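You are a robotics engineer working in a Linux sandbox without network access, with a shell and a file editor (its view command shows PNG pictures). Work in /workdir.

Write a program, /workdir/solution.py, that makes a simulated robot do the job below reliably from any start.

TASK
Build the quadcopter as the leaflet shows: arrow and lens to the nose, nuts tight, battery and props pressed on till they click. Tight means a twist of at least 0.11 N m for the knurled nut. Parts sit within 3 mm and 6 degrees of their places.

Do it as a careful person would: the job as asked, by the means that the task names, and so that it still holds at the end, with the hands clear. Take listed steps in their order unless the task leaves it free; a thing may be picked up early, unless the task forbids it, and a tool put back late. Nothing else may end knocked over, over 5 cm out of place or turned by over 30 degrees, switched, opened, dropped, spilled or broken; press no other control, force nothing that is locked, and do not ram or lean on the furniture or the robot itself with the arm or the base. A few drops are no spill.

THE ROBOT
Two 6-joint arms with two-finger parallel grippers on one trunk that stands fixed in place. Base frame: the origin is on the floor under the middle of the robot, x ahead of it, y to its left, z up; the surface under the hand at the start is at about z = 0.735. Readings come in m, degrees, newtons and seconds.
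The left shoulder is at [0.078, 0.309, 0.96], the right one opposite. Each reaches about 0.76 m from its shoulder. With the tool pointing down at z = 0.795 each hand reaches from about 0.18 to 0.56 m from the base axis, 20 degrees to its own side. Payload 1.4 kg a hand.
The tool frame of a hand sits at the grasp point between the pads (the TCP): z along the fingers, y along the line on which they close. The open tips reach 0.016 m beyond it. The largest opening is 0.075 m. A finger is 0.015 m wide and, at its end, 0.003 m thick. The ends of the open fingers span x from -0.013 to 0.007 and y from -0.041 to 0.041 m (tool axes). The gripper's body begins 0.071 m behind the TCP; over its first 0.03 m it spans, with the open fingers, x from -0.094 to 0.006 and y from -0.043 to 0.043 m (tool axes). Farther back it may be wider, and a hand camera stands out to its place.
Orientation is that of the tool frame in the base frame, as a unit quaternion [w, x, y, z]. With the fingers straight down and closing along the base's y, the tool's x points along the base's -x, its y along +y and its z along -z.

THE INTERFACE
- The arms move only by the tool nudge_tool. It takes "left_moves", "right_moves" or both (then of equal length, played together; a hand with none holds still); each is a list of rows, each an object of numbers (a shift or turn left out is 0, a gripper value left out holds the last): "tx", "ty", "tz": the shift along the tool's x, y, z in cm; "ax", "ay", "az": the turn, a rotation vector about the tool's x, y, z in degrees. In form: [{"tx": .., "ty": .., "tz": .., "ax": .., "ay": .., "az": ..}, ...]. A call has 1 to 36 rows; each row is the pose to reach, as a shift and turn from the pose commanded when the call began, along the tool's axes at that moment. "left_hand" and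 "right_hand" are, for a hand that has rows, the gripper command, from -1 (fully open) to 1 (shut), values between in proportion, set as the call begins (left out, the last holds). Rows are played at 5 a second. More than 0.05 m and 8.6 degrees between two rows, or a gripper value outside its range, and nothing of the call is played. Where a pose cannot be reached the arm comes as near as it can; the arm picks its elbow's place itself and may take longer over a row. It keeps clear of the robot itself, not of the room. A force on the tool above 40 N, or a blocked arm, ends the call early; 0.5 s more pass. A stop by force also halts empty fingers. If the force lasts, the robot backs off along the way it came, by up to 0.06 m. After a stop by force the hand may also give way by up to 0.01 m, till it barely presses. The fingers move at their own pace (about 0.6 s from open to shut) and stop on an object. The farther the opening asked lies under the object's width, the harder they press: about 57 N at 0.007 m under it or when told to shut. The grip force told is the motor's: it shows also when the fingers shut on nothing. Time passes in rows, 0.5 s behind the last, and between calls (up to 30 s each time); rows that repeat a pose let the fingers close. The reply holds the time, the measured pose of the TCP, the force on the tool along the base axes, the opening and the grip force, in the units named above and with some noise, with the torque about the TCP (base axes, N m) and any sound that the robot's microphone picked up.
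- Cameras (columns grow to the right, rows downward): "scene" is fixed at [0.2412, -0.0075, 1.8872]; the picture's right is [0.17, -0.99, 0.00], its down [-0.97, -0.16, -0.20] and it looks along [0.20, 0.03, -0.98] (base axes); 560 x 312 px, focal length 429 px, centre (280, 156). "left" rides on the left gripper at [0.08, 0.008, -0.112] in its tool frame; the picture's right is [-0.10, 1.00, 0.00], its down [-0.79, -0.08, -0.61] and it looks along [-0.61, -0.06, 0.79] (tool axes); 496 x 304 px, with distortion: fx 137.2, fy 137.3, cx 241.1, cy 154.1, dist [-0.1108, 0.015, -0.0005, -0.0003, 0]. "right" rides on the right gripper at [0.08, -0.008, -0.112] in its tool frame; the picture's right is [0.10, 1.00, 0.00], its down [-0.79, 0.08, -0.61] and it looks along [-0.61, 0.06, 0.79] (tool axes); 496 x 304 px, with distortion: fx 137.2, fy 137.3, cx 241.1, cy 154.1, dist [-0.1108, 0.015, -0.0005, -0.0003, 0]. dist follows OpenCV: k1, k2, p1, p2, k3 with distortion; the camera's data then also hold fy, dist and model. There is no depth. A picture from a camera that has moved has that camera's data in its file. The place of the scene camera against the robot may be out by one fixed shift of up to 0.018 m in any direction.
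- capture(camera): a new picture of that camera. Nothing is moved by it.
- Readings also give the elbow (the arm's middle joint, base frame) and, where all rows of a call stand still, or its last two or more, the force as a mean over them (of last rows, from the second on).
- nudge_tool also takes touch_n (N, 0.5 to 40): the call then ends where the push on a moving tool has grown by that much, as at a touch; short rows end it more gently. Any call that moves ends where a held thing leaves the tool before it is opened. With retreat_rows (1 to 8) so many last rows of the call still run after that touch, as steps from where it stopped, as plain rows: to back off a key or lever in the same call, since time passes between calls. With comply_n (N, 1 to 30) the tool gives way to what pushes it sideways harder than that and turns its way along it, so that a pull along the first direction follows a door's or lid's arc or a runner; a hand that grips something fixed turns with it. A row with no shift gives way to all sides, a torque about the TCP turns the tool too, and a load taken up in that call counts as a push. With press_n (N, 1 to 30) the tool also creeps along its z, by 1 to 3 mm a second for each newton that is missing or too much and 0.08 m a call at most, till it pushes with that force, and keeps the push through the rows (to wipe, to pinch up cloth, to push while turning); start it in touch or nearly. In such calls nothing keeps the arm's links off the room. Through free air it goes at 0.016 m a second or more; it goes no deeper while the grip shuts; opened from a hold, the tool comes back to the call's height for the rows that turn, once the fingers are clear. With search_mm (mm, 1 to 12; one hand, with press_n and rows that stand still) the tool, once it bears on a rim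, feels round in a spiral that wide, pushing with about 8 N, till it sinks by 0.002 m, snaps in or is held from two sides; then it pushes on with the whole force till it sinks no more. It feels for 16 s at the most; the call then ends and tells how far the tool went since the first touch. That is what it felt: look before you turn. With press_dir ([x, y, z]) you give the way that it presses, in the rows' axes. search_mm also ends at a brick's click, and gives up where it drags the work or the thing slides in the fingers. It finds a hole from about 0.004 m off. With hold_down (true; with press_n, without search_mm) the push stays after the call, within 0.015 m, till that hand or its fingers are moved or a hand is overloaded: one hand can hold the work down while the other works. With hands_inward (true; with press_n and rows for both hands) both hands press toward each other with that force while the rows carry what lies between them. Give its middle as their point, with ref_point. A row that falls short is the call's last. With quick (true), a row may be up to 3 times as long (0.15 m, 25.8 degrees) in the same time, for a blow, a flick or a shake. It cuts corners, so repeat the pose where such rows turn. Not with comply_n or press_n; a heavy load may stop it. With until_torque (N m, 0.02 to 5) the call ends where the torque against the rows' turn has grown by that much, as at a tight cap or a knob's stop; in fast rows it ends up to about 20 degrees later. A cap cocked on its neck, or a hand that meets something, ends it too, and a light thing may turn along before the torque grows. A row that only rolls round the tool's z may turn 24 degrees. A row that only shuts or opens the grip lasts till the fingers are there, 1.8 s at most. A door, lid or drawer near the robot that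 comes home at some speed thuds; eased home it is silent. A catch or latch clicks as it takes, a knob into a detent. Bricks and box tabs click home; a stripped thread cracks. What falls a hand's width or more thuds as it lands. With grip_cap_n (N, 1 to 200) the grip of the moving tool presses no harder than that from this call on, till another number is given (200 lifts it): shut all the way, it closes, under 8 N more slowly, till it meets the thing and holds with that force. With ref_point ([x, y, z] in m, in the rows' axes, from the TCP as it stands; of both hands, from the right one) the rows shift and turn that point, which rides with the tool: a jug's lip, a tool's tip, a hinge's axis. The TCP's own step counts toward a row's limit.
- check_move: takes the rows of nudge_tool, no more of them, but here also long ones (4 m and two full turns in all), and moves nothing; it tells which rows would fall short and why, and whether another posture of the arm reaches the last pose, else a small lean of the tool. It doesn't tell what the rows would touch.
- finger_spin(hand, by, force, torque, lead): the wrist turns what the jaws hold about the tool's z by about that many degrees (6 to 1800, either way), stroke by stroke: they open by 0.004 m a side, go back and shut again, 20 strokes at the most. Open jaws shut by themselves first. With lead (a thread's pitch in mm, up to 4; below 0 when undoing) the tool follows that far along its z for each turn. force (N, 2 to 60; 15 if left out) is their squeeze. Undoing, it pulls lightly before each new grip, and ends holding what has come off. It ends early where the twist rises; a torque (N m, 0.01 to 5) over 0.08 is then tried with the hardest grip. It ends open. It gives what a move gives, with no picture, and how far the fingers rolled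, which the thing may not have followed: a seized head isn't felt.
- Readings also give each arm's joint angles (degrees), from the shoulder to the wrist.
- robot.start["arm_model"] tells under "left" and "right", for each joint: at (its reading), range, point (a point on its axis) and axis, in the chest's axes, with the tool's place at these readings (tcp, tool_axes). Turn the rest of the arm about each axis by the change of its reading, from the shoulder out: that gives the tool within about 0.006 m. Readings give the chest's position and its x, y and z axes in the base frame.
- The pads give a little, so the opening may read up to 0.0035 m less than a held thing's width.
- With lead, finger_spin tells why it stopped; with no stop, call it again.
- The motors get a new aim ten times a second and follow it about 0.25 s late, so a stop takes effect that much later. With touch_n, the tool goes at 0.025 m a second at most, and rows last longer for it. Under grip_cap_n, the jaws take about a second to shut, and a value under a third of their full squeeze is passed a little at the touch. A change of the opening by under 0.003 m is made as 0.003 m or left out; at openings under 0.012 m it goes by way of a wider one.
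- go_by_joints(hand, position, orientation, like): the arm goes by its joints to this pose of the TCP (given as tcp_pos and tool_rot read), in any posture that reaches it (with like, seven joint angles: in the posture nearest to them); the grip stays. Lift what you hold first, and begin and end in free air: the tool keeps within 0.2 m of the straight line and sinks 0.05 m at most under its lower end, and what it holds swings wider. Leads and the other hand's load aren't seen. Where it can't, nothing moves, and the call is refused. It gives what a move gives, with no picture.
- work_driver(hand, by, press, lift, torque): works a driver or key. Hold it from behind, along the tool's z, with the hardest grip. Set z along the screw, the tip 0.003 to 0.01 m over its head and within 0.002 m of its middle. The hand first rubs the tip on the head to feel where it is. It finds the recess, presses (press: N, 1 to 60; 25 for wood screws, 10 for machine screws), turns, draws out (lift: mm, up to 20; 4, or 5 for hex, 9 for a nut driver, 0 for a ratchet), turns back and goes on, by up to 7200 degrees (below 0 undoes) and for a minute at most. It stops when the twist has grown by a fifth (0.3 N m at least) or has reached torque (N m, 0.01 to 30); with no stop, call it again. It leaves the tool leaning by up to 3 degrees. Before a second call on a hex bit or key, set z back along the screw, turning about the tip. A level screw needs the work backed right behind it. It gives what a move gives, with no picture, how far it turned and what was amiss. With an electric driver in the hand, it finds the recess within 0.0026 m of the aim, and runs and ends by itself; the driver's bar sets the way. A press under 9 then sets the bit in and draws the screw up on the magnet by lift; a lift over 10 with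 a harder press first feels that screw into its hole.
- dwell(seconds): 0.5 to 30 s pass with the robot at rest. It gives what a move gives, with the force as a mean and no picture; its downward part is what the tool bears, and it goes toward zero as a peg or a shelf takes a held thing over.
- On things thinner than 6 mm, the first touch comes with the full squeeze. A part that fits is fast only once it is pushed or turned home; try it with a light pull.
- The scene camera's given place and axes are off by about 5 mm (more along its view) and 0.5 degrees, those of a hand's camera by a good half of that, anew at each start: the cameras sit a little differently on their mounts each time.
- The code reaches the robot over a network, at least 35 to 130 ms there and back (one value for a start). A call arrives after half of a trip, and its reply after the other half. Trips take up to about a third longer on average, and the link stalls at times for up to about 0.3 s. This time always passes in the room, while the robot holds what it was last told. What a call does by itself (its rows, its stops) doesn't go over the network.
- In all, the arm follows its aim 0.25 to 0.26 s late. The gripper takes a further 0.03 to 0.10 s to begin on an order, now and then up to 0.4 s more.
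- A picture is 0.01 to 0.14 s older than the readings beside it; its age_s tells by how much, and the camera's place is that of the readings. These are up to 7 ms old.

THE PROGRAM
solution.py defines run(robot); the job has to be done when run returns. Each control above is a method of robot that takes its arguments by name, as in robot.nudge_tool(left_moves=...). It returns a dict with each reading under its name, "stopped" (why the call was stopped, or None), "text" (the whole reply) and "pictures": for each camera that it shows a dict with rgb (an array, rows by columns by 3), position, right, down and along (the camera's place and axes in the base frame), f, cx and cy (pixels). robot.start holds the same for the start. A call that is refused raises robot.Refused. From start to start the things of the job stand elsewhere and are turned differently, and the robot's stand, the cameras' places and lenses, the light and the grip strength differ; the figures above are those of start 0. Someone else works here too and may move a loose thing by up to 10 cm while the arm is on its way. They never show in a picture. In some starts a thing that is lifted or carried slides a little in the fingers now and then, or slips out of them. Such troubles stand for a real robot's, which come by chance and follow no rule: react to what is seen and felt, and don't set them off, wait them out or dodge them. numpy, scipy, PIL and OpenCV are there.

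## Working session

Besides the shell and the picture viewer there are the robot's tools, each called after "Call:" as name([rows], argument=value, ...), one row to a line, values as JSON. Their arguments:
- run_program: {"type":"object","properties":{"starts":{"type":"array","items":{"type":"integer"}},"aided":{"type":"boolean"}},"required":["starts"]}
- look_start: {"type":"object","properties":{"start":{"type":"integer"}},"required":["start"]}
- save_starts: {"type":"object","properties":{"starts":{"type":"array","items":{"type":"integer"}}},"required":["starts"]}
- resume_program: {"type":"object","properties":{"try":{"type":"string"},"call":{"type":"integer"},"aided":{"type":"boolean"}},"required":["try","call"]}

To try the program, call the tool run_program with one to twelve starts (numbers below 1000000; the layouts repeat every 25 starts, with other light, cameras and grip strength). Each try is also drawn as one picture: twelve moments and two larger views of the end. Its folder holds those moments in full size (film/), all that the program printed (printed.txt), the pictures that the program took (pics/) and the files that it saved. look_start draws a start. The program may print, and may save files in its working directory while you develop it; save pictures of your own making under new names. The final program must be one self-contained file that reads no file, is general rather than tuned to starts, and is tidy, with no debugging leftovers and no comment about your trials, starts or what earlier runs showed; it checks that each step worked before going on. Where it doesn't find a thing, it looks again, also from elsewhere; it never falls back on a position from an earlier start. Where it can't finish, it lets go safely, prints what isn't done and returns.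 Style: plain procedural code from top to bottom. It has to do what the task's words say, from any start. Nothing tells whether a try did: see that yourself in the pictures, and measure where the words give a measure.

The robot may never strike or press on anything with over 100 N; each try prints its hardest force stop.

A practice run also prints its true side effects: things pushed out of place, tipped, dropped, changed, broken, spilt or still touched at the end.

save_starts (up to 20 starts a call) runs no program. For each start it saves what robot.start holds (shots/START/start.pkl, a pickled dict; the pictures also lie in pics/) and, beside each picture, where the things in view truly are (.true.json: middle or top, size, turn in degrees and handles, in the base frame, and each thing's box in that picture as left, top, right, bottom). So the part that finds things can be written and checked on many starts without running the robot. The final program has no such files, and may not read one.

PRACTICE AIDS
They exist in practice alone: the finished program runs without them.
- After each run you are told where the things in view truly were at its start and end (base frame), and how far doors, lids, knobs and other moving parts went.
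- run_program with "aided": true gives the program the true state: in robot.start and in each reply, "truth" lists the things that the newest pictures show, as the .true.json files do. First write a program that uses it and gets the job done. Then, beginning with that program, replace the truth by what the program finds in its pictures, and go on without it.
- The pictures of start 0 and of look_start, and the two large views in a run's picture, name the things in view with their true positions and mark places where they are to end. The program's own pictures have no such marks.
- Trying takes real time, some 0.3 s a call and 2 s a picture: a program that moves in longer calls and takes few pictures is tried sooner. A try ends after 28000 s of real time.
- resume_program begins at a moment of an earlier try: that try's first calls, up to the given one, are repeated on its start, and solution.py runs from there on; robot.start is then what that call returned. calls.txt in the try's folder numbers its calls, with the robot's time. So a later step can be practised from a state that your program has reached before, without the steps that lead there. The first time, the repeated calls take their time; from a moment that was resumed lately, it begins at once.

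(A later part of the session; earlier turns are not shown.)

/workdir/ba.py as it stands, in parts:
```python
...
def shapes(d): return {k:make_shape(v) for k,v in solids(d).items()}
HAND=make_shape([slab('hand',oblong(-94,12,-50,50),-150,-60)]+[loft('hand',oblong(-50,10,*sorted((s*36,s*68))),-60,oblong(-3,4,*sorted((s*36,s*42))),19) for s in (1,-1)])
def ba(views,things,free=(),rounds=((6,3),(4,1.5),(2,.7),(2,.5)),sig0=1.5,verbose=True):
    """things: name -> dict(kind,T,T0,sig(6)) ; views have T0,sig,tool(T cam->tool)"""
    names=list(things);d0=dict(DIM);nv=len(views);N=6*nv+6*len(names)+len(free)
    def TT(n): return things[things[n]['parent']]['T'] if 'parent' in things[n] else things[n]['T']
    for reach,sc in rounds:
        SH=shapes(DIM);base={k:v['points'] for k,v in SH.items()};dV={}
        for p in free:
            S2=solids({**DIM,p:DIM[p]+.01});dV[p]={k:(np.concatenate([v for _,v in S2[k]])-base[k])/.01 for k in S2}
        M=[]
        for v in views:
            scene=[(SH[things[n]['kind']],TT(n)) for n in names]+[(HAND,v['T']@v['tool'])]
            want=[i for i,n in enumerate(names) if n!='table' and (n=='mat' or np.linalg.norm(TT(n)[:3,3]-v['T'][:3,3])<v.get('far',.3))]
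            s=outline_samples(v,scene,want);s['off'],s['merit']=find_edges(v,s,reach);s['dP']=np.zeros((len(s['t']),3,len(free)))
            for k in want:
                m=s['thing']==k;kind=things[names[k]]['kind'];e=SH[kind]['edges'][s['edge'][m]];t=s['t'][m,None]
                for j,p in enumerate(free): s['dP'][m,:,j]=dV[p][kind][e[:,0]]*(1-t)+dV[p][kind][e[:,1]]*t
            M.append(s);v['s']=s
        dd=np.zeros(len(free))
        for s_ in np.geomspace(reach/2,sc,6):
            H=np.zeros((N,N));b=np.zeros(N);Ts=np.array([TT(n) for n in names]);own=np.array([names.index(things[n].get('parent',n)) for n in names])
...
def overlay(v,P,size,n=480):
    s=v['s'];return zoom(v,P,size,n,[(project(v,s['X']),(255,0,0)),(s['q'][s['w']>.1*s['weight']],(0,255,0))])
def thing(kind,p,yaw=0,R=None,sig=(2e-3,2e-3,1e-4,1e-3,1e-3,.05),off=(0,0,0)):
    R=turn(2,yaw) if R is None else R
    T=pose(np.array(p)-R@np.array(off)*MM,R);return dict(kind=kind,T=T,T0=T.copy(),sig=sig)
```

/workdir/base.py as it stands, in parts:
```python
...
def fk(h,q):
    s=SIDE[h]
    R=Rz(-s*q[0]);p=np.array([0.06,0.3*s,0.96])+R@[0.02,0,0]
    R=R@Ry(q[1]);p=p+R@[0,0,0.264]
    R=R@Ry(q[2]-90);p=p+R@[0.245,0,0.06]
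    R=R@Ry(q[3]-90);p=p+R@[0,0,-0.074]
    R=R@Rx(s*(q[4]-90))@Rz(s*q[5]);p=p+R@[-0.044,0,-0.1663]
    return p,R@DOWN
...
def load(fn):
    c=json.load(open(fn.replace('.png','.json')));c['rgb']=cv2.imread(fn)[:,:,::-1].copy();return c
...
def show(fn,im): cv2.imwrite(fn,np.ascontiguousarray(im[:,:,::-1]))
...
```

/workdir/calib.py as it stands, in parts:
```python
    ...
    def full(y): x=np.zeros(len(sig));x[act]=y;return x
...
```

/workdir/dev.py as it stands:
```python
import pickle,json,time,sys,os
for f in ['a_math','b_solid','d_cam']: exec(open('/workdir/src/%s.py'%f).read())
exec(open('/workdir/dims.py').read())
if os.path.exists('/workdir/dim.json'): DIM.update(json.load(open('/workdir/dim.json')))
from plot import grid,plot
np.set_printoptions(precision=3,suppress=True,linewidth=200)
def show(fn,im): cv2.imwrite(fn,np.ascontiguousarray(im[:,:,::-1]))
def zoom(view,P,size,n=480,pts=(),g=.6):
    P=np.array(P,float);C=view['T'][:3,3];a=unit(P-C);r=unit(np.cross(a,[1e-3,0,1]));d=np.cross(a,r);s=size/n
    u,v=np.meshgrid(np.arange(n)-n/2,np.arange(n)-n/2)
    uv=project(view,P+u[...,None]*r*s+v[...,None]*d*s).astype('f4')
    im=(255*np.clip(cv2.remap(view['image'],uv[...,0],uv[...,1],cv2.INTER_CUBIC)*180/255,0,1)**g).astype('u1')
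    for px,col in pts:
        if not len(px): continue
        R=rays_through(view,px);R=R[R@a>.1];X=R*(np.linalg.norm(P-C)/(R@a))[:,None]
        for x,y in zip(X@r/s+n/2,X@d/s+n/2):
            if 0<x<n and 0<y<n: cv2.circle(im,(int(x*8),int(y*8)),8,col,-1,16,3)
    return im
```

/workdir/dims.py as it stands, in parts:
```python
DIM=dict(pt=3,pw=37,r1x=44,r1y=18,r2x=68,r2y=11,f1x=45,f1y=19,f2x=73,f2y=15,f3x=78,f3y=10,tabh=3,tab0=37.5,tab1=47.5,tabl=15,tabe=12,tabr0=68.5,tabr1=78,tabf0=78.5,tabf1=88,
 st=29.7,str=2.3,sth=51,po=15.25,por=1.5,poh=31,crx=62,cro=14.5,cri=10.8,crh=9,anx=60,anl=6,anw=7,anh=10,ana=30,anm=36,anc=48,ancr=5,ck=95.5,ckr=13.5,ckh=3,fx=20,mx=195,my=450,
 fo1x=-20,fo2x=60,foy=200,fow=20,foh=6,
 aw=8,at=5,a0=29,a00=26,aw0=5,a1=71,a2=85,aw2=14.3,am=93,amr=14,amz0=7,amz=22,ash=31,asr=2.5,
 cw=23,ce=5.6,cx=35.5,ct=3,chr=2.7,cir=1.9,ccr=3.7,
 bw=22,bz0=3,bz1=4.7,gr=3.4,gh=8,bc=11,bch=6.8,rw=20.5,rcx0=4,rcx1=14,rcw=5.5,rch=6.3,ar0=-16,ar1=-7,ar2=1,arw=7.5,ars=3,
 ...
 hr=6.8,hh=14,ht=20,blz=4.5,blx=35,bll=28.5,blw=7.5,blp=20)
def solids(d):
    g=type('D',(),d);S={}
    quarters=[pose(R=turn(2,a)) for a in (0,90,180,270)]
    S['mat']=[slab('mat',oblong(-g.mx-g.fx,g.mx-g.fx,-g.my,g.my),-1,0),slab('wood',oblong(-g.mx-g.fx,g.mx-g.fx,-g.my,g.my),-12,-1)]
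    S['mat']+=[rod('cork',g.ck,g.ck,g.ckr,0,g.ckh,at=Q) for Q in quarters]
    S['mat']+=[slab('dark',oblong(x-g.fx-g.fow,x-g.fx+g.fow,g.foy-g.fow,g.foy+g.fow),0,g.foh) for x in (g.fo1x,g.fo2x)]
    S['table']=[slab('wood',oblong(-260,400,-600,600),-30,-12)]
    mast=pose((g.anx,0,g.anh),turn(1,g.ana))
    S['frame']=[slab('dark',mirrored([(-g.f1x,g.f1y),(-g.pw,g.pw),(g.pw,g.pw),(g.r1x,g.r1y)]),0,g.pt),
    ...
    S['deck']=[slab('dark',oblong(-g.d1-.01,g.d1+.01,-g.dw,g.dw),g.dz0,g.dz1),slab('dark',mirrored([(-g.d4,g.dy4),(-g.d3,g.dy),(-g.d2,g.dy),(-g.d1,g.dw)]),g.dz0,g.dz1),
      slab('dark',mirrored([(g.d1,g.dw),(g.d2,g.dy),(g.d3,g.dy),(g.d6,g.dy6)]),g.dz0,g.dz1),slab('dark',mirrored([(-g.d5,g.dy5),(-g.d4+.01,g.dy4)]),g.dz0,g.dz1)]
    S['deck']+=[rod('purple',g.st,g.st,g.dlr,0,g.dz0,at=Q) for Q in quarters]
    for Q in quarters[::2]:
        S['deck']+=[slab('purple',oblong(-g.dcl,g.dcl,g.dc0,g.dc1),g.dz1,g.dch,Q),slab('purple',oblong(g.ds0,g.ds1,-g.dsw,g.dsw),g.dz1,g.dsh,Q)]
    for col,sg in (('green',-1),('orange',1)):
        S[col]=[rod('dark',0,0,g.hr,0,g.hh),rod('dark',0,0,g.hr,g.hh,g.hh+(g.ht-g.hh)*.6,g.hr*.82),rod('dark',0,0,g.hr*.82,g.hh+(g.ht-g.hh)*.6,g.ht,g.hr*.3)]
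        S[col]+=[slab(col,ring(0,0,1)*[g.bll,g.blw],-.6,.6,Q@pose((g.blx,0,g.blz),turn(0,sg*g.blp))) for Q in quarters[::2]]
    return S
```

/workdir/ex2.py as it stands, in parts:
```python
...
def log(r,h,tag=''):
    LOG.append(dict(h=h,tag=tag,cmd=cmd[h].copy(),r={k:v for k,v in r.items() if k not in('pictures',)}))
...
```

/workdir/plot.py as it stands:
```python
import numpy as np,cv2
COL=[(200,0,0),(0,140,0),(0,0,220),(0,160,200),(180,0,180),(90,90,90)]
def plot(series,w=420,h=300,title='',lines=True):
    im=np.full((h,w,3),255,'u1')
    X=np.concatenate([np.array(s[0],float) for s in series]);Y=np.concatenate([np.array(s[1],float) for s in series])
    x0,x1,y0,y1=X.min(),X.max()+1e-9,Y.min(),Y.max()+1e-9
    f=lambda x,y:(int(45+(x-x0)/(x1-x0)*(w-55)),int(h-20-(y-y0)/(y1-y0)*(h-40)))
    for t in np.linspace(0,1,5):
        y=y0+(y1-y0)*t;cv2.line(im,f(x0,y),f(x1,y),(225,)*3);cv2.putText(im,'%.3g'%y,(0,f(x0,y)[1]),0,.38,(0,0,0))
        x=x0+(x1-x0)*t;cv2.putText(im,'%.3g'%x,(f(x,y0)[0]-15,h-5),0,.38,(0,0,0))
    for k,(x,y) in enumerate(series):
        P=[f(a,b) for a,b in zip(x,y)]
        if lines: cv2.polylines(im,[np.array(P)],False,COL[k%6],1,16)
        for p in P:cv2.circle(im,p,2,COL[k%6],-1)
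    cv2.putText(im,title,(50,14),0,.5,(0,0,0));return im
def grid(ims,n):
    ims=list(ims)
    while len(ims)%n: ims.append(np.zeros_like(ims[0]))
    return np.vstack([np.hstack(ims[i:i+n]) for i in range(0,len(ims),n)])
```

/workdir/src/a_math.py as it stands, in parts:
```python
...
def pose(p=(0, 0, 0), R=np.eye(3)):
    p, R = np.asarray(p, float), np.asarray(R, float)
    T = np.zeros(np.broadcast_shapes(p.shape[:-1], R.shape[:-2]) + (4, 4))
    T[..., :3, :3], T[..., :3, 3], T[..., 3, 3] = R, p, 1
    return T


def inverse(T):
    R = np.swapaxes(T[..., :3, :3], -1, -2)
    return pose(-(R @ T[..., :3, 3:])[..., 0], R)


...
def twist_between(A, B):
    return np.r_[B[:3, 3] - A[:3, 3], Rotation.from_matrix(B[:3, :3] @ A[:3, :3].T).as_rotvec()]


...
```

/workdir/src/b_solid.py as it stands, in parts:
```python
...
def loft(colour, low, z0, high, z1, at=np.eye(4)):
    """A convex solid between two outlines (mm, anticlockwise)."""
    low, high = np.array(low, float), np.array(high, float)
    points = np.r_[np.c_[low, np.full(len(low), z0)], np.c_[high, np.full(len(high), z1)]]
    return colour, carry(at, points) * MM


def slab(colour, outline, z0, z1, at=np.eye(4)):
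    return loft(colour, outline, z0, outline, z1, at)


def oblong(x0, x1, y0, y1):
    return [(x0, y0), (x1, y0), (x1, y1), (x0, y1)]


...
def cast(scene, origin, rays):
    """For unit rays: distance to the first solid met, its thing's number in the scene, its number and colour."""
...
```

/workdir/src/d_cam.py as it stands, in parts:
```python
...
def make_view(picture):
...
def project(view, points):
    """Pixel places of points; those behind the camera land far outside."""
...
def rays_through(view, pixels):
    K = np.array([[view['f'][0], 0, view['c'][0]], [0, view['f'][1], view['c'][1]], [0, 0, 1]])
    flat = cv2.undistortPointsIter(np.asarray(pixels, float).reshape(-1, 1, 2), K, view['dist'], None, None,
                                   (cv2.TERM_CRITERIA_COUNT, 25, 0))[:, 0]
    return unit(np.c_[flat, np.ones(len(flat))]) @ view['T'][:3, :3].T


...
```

```bash
cd /workdir; python3 - <<'E'
s=open('dims.py').read()
s=s.replace("def solids(d):","""DIM.update(Fz=16,Fa0=1,Fa1=5,Fa2=0.3,Fa3=2.5,Fb0=-7,Fb1=6,Fb2=0.1,Fb3=5,Fc0=-22,Fc1=6,Fc2=.1,Fc3=11,Fd0=-38,Fd1=6,Fd2=.1,Fd3=17.5)
def solids(d):""")
s=s.replace("    return S","""    secs=[(g.Fz,'a'),(0,'b'),(-20,'c'),(-40,'d')]
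    for o in (74.9,55.9,37.9,19):
        def sec(k,s): return oblong(d['F%s0'%k],d['F%s1'%k],*sorted((s*(o/2+d['F%s2'%k]),s*(o/2+d['F%s3'%k]))))
        S['f%d'%o]=[loft('dark',sec(k1,s),z1-.01,sec(k0,s),z0) for s in (1,-1) for (z0,k0),(z1,k1) in zip(secs,secs[1:])]+[slab('hand',oblong(-90,12,-70,70),-75,-40)]
    S['back']=[slab('mat',oblong(-900,300,-900,900),100,101)]
    return S""")
open('dims.py','w').write(s)
s=open('ba.py').read()
s=s.replace("scene=[(SH[things[n]['kind']],TT(n)) for n in names]+[(HAND,v['T']@v['tool'])]","scene=[(SH[things[n]['kind']],TT(n) if n in v.get('only',[n]) else pose([9,9,9])) for n in names]+([(HAND,v['T']@v['tool'])] if 'tool' in v else [])")
s=s.replace("if n!='table' and","if n!='table' and n in v.get('only',[n]) and")
open('ba.py','w').write(s)
E
sed -i "s/keep &= (outside != COLOUR_ID\[c\]) \& (inside != COLOUR_ID\['none'\])/keep \&= (outside != COLOUR_ID[c]) \& (inside != COLOUR_ID[c])/" src/d_cam.py
cat > baf.py <<'E'
from ba import *
import base
views=[]
def add(r,h,pic,o):
    q=np.array(r[h+'_joint angles'])[[0,1,3,4,5,6]];p,R=base.fk(h,q)
    v=make_view(pic);v['T']=inverse(pose(r[h+'_tcp_pos'],R))@v['T'];v['T0']=v['T'].copy();v['sig']=[2.5e-3]*3+[.007]*3;v['only']=['f%d'%o,'table'];views.append(v)
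for s in range(30):
    r=pickle.load(open(f'shots/{s}/start.pkl','rb'))
    for h in base.SIDE: add(r,h,r['pictures'][h],74.9)
L=[e for e in pickle.load(open('runs/008_start28/log.pkl','rb')) if 'pic' in e]
for e in L[:4]: add(e['r'],'left',e['pic'],e['r']['left_opening']*1e3+.01)
th={'f%d'%o:thing('f%d'%o,[0,0,0],sig=[1e-6]*6) for o in (74.9,55.9,37.9,19)};th['table']=thing('back',[0,0,0],sig=[1e-6]*6)
ba(views,th,rounds=((10,3),(6,2)))
sd=ba(views,th,[k for k in DIM if k[0]=='F' and k not in('Fb2','Fc2','Fd2')],rounds=((6,2),(4,1.5),(3,1),(3,1),(2,.7),(2,.5),(2,.5)),sig0=1.5)
D=np.array([twist_between(v['T0'],v['T'])*([1e3]*3+[57.3]*3) for v in views]);print(D[:60].mean(0),D[:60].std(0),sd[:6]*([1e3]*3+[57.3]*3));print(D[56:58],D[60:])
json.dump(DIM,open('dim_new.json','w'))
show('v/a.png',grid([overlay(views[i],[0,0,-.015],.15) for i in (0,3,17,35,54,56,61,63)],4))
E
python3 baf.py
```

```text
round 10 6183 3867.0 0.672
round 6 5831 3233.0 0.602
round 6 5879 3803.0 0.301
round 4 6141 4116.0 0.254
round 3 6322 4006.0 0.195
round 3 6394 4051.0 0.191
round 2 6359 3797.0 0.169
round 2 6365 3503.0 0.152
round 2 6369 3512.0 0.152
Fz=13.1(0.6) Fa0=-3.5(0.5) Fa1=7.0(0.4) Fa2=0.0(0.2) Fa3=2.6(0.2) Fb0=-16.0(0.4) Fb1=7.0(0.4) Fb3=4.7(0.3) Fc0=-26.2(0.9) Fc1=10.1(0.4) Fc3=6.3(0.2) Fd0=-38.0(1.5) Fd1=7.4(0.7) Fd3=18.0(0.8)
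[ 0.6574  0.5147 -1.2757 -0.1518 -0.0154  0.029 ] [2.5019 1.7108 3.3503 0.1803 0.1299 0.1142] [0.632  0.8999 0.6735 0.2262 0.3073 0.3091]
[[-2.6695  0.5173  0.19   -0.1041 -0.1638 -0.0122]
 [ 1.9336  1.291  -4.898  -0.0311 -0.1134 -0.1162]] [[-2.8151  0.368   0.5742 -0.1029 -0.2099 -0.0734]
 [-3.4818  0.2638  1.0993 -0.128  -0.1155 -0.0263]
 [-3.8571  0.1803  1.6591 -0.0601 -0.0331 -0.1835]
 [-3.6091  0.5844  0.5422 -0.0794 -0.038  -0.0571]]
```

View /workdir/v/a.png

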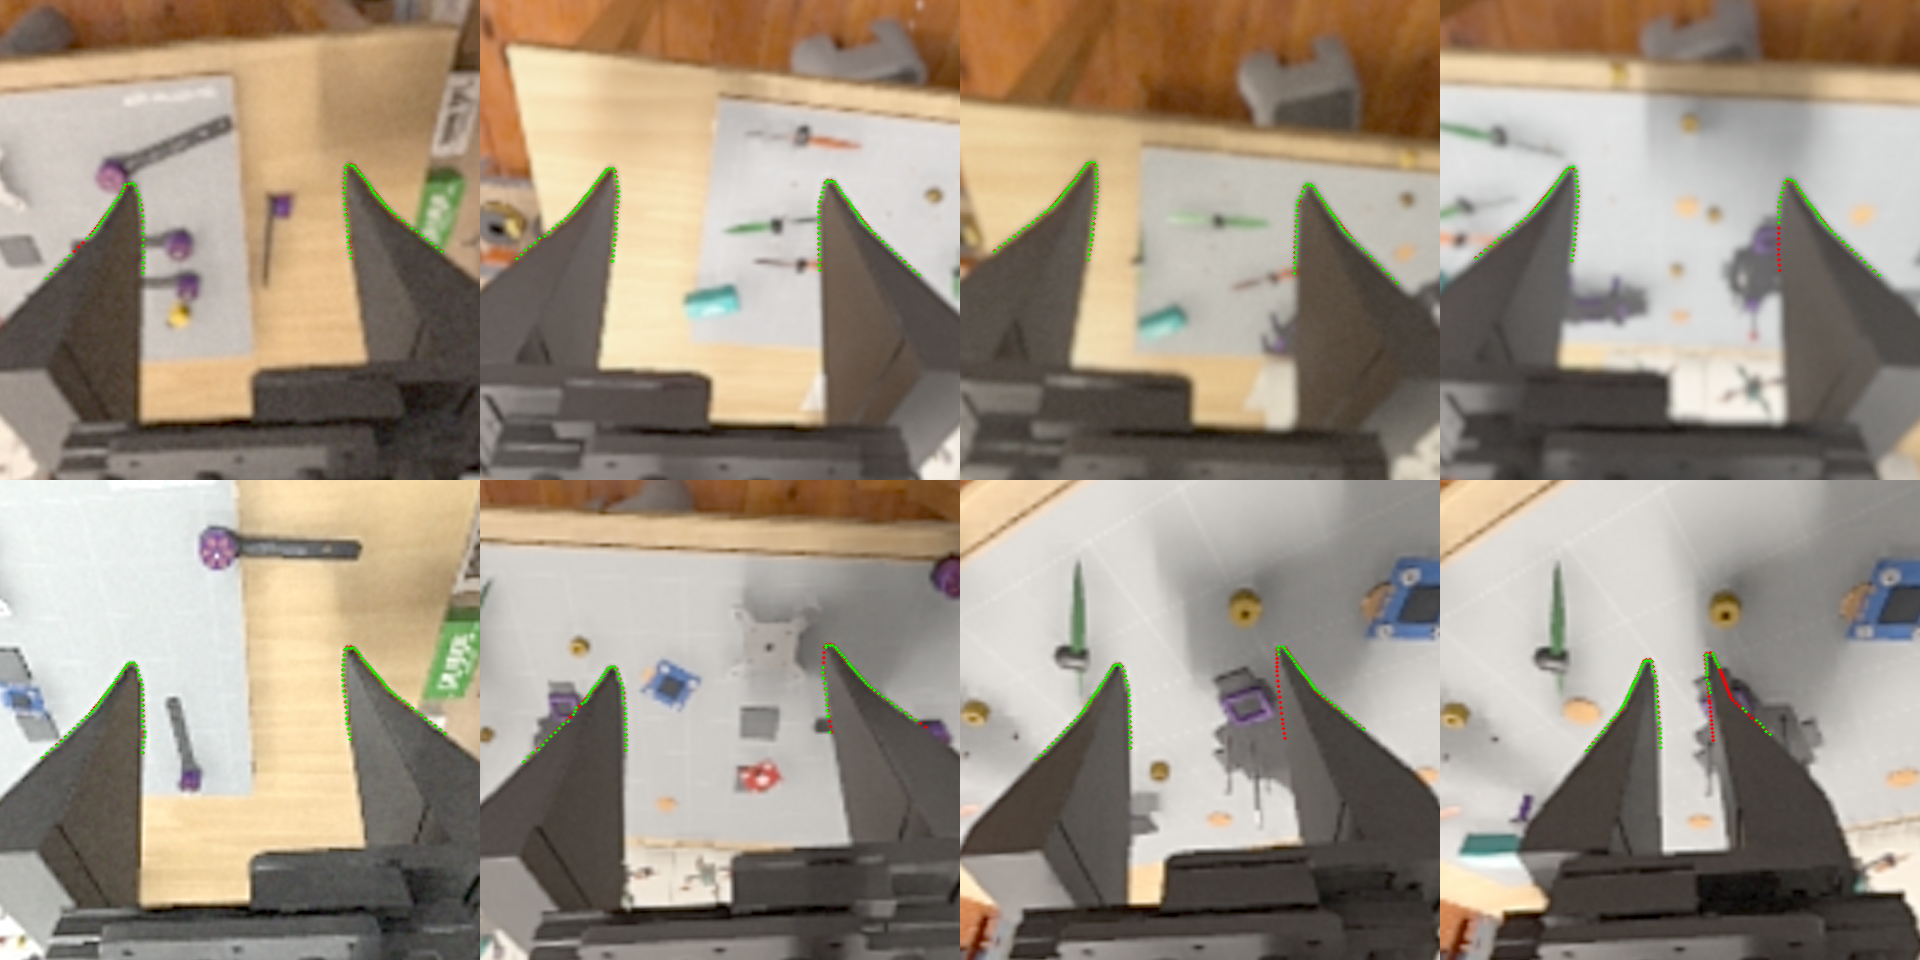

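```bash
cd /workdir; sed -i "s/k not in('Fb2','Fc2','Fd2')/k not in('Fz',)/" baf.py; python3 baf.py | tail -8 | head -2
cat > t.py <<'E'
from dev import *
ims=[]
for s,M in [(0,(.505,-.02)),(22,(.455,.08)),(21,(.605,-.07)),(10,(.455,-.12))]:
    r=pickle.load(open(f'shots/{s}/start.pkl','rb'));v=make_view(r['pictures']['scene'])
    u,w=np.meshgrid(np.arange(800),np.arange(400));P=np.dstack([M[0]+.02+.6-w*.0025,M[1]+1-u*.0025,0*u+.735])
    uv=project(v,P).astype('f4');im=np.clip(cv2.remap(v['image'],uv[...,0],uv[...,1],cv2.INTER_CUBIC)*180,0,255).astype('u1')
    for i in range(0,800,40):
        for j in range(0,400,40): cv2.circle(im,(i,j),2,(255,0,0) if i==400 or j==240 else (0,255,255),-1)
    ims.append(im)
show('v/a.png',grid(ims,2))
E
python3 t.py
```

```text
round 2 6746 3524.0 0.157
Fa0=-4.5(0.5) Fa1=5.8(0.3) Fa2=0.6(0.1) Fa3=3.2(0.1) Fb0=-13.5(0.6) Fb1=7.4(0.4) Fb2=-0.6(0.1) Fb3=4.4(0.3) Fc0=-24.1(1.2) Fc1=10.6(0.4) Fc2=-1.1(0.3) Fc3=6.0(0.3) Fd0=-38.0(1.5) Fd1=8.0(0.7) Fd2=0.1(1.5) Fd3=17.5(0.8)
```

View /workdir/v/a.png

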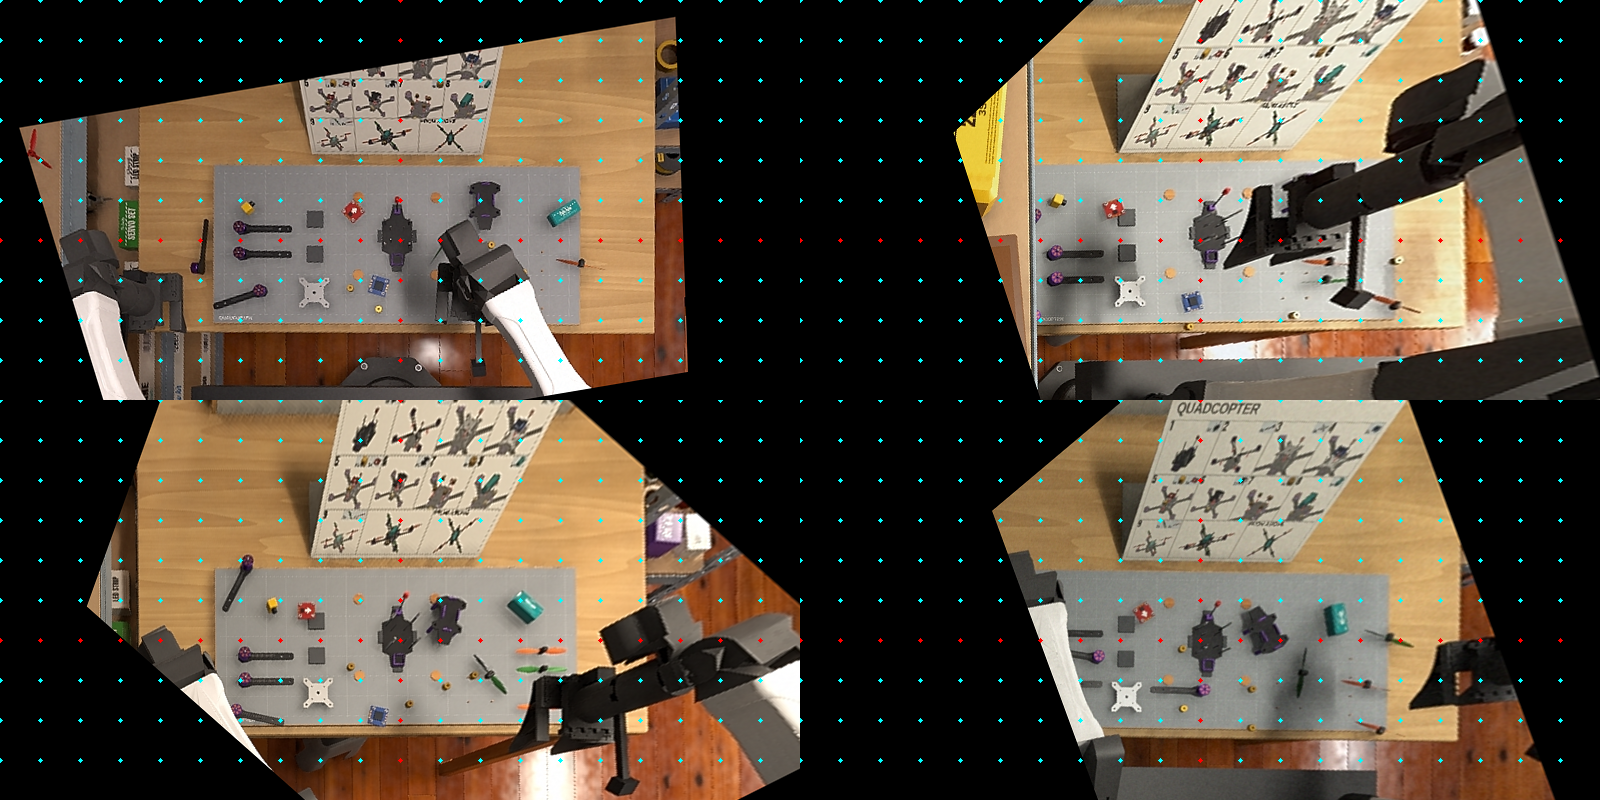

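```bash
cd /workdir; cp dim_new.json dim.json
cat > t.py <<'E'
from ba import *
views,th=pickle.load(open('ba28.pkl','rb'));SH=shapes(DIM);acc={}
for v in views:
    scene=[(SH[t['kind']],th[t.get('parent',n)]['T']) for n,t in th.items()]+[(HAND,v['T']@v['tool'])]
    u,w=np.meshgrid(np.arange(496),np.arange(200));d,t,s,c=cast(scene,v['T'][:3,3],rays_through(v,np.c_[u.ravel(),w.ravel()]));c=c.reshape(200,496).astype('u1');d=d.reshape(200,496)
    ok=(cv2.erode(c,np.ones((3,3)))==cv2.dilate(c,np.ones((3,3))))&(d<.35);im=v['image'][:200]
    wb=np.percentile(im[ok&(c==0)],70,axis=0);im=im/wb
    for k,n in enumerate(COLOURS): acc.setdefault(n,[]).append(im[ok&(c==k)])
print(wb*180)
img=np.full((700,1400,3),255,'u1')
for n,a in acc.items():
    a=np.concatenate(a)
    if len(a)<10 or n in('none',): continue
    L=np.log(a+.08);b=a.max(1);ch=np.c_[L[:,0]-L[:,2],L[:,1]-(L[:,0]+L[:,2])/2]
    print(n,len(a),np.median(a,0).round(2),'max',np.percentile(b,[2,10,50,90,98]).round(2),'u',np.percentile(ch[:,0],[5,25,50,75,95]).round(2),'v',np.percentile(ch[:,1],[5,25,50,75,95]).round(2))
    i=np.random.permutation(len(a))[:1500];col=tuple(int(min(255,x*200)) for x in COLOURS[n])
    for p,bb in zip(ch[i],b[i]):
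        cv2.circle(img,(int(350+p[0]*170),int(350-p[1]*250)),1,col,-1);cv2.circle(img,(int(1050+p[0]*170),int(680-bb*450)),1,col,-1)
show('v/a.png',img)
E
python3 t.py
```

```text
[202. 205. 202.]
mat 896219 [0.95 0.95 0.95] max [0.31 0.48 0.96 1.04 1.1 ] u [-0.01 -0.    0.    0.01  0.03] v [-0.01 -0.    0.    0.    0.01]
wood 132447 [1.14 0.94 0.65] max [0.16 0.53 1.15 1.28 1.38] u [0.1  0.25 0.51 0.59 0.67] v [-0.03  0.02  0.07  0.08  0.1 ]
dark 175324 [0.3  0.29 0.29] max [0.06 0.13 0.3  0.52 0.87] u [-0.01  0.02  0.03  0.05  0.09] v [-0.05 -0.02 -0.01 -0.    0.01]
grey 7033 [0.47 0.47 0.47] max [0.1  0.22 0.47 0.59 0.62] u [-0.01 -0.    0.    0.01  0.04] v [-0.02 -0.01 -0.01 -0.    0.01]
silver 36799 [0.46 0.45 0.45] max [0.13 0.27 0.46 0.97 1.21] u [-0.02  0.02  0.04  0.07  0.1 ] v [-0.03 -0.02 -0.01 -0.    0.01]
white 3310 [0.82 0.76 0.72] max [0.19 0.3  0.82 1.45 1.48] u [-0.02  0.06  0.09  0.16  0.36] v [-0.11 -0.03 -0.    0.    0.01]
purple 33745 [0.32 0.18 0.43] max [0.14 0.26 0.45 0.81 1.04] u [-0.35 -0.32 -0.26 -0.21  0.5 ] v [-0.67 -0.63 -0.54 -0.44 -0.18]
red 10416 [1.06 0.31 0.26] max [0.49 0.84 1.06 1.15 1.22] u [0.54 0.99 1.18 1.26 1.34] v [-0.59 -0.53 -0.49 -0.39  0.02]
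blue 2950 [0.3  0.5  0.88] max [0.53 0.7  0.88 0.96 0.98] u [-1.11 -1.03 -0.95 -0.77  0.08] v [-0.1  -0.07 -0.05 -0.03 -0.01]
yellow 11315 [0.67 0.51 0.12] max [0.37 0.4  0.67 1.27 1.47] u [0.91 1.1  1.2  1.37 1.78] v [0.23 0.31 0.35 0.44 0.63]
brass 7650 [0.57 0.43 0.14] max [0.29 0.39 0.57 0.94 1.26] u [0.54 0.91 1.04 1.13 1.44] v [0.12 0.23 0.28 0.31 0.36]
teal 42597 [0.22 0.5  0.49] max [0.19 0.27 0.5  1.06 1.38] u [-1.11 -0.82 -0.59 -0.44 -0.14] v [0.09 0.23 0.31 0.43 0.57]
green 6798 [0.23 0.45 0.21] max [0.12 0.16 0.45 0.6  0.68] u [0.   0.03 0.06 0.08 0.11] v [0.19 0.32 0.56 0.62 0.67]
orange 6592 [1.28 0.66 0.24] max [0.49 0.77 1.28 1.36 1.39] u [0.58 1.04 1.32 1.53 1.77] v [-0.1  -0.03  0.06  0.13  0.19]
cork 4532 [1.15 0.81 0.48] max [0.5  0.71 1.15 1.3  1.35] u [0.39 0.66 0.75 0.82 0.88] v [-0.    0.02  0.05  0.08  0.13]
hand 163996 [0.29 0.27 0.25] max [0.16 0.19 0.29 0.98 1.29] u [0.   0.06 0.09 0.13 0.3 ] v [-0.03 -0.01 -0.    0.01  0.02]
```

View /workdir/v/a.png

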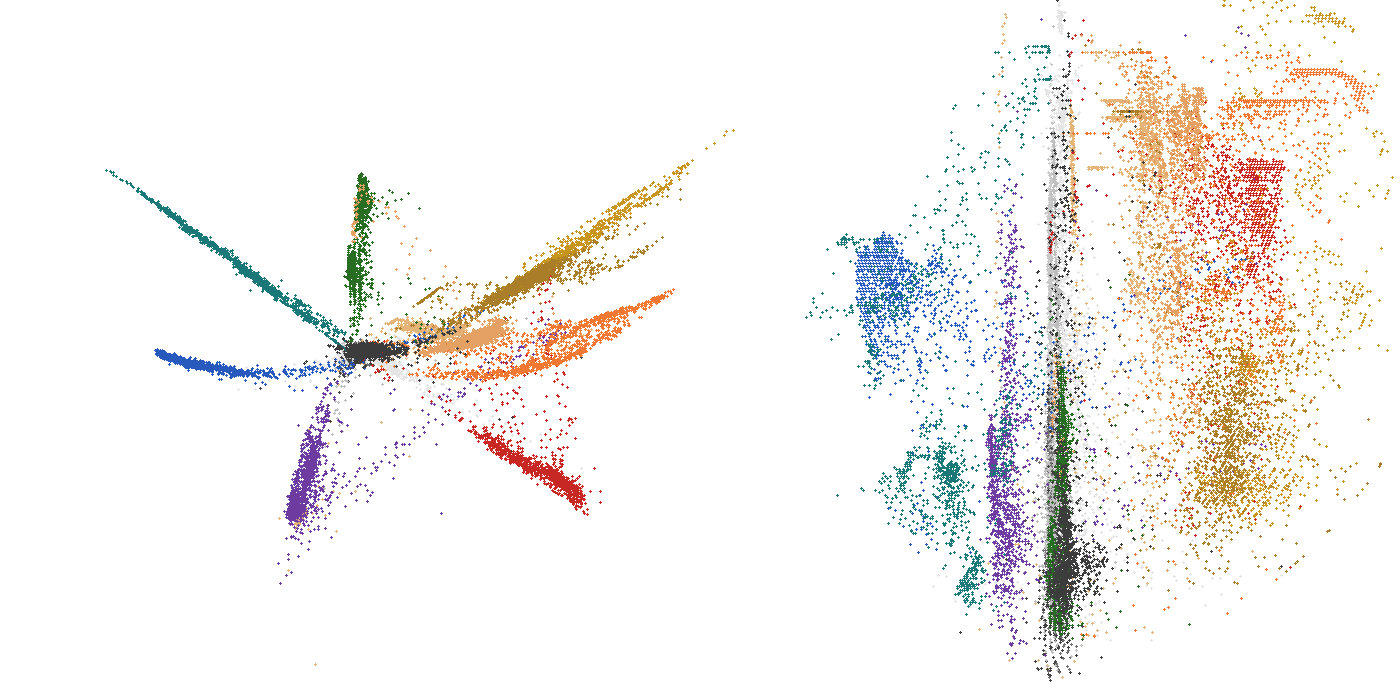

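```bash
cd /workdir && ls -la && wc -l src/*.py *.py
```

```text
total 157784
drwxr-xr-x  8 agent agent      4096 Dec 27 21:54 .
drwxr-xr-x 22 root  root       4096 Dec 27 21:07 ..
-rw-r--r--  1 agent agent      3940 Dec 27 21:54 ba.py
-rw-r--r--  1 agent agent 135063931 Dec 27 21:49 ba28.pkl
-rw-r--r--  1 agent agent      1758 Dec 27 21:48 ba28.py
-rw-r--r--  1 agent agent      1160 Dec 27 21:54 baf.py
-rw-r--r--  1 agent agent      2909 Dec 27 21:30 base.py
-rw-r--r--  1 agent agent      1819 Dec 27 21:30 calib.py
-rw-r--r--  1 agent agent      1060 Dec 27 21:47 dev.py
-rw-r--r--  1 agent agent      2673 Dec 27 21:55 dim.json
-rw-r--r--  1 agent agent      2673 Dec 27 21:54 dim_new.json
-rw-r--r--  1 agent agent      5563 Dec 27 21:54 dims.py
-rw-r--r--  1 agent agent       886 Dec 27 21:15 ex1.py
-rw-r--r--  1 agent agent      3959 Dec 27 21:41 ex2.py
-rw-r--r--  1 agent agent      2594 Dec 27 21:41 ex3.py
-rw-r--r--  1 agent agent      5286 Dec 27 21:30 gridloc.py
-rw-r--r--  1 agent agent       948 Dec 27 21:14 kin.py
-rw-r--r--  1 agent agent       467 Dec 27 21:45 look.py
drwxr-xr-x  2 agent agent      4096 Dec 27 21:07 pics
-rw-r--r--  1 agent agent      1084 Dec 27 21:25 plot.py
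-rw-r--r--  1 agent agent    221878 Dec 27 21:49 poses28.pkl
drwxr-xr-x  8 agent agent      4096 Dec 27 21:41 runs
drwxr-xr-x 32 agent agent      4096 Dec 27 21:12 shots
-rw-r--r--  1 agent agent      9462 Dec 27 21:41 solution.py
drwxr-xr-x  2 agent agent      4096 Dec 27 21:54 src
drwxr-xr-x  3 agent agent      4096 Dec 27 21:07 start0
-rw-r--r--  1 agent agent  26140293 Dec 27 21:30 survey28.pkl
-rw-r--r--  1 agent agent      1309 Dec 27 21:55 t.py
-rw-r--r--  1 agent agent      2231 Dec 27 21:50 t2.py
-rw-r--r--  1 agent agent       539 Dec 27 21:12 tr.py
-rw-r--r--  1 agent agent       309 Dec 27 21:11 up.py
drwxr-xr-x  2 agent agent      4096 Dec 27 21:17 v
   71 src/a_math.py
   95 src/b_solid.py
  110 src/d_cam.py
   49 ba.py
   20 ba28.py
   17 baf.py
   54 base.py
   34 calib.py
   18 dev.py
   57 dims.py
   17 ex1.py
   78 ex2.py
   52 ex3.py
   82 gridloc.py
   20 kin.py
   10 look.py
   19 plot.py
  184 solution.py
   19 t.py
   25 t2.py
   11 tr.py
    7 up.py
 1049 total
```

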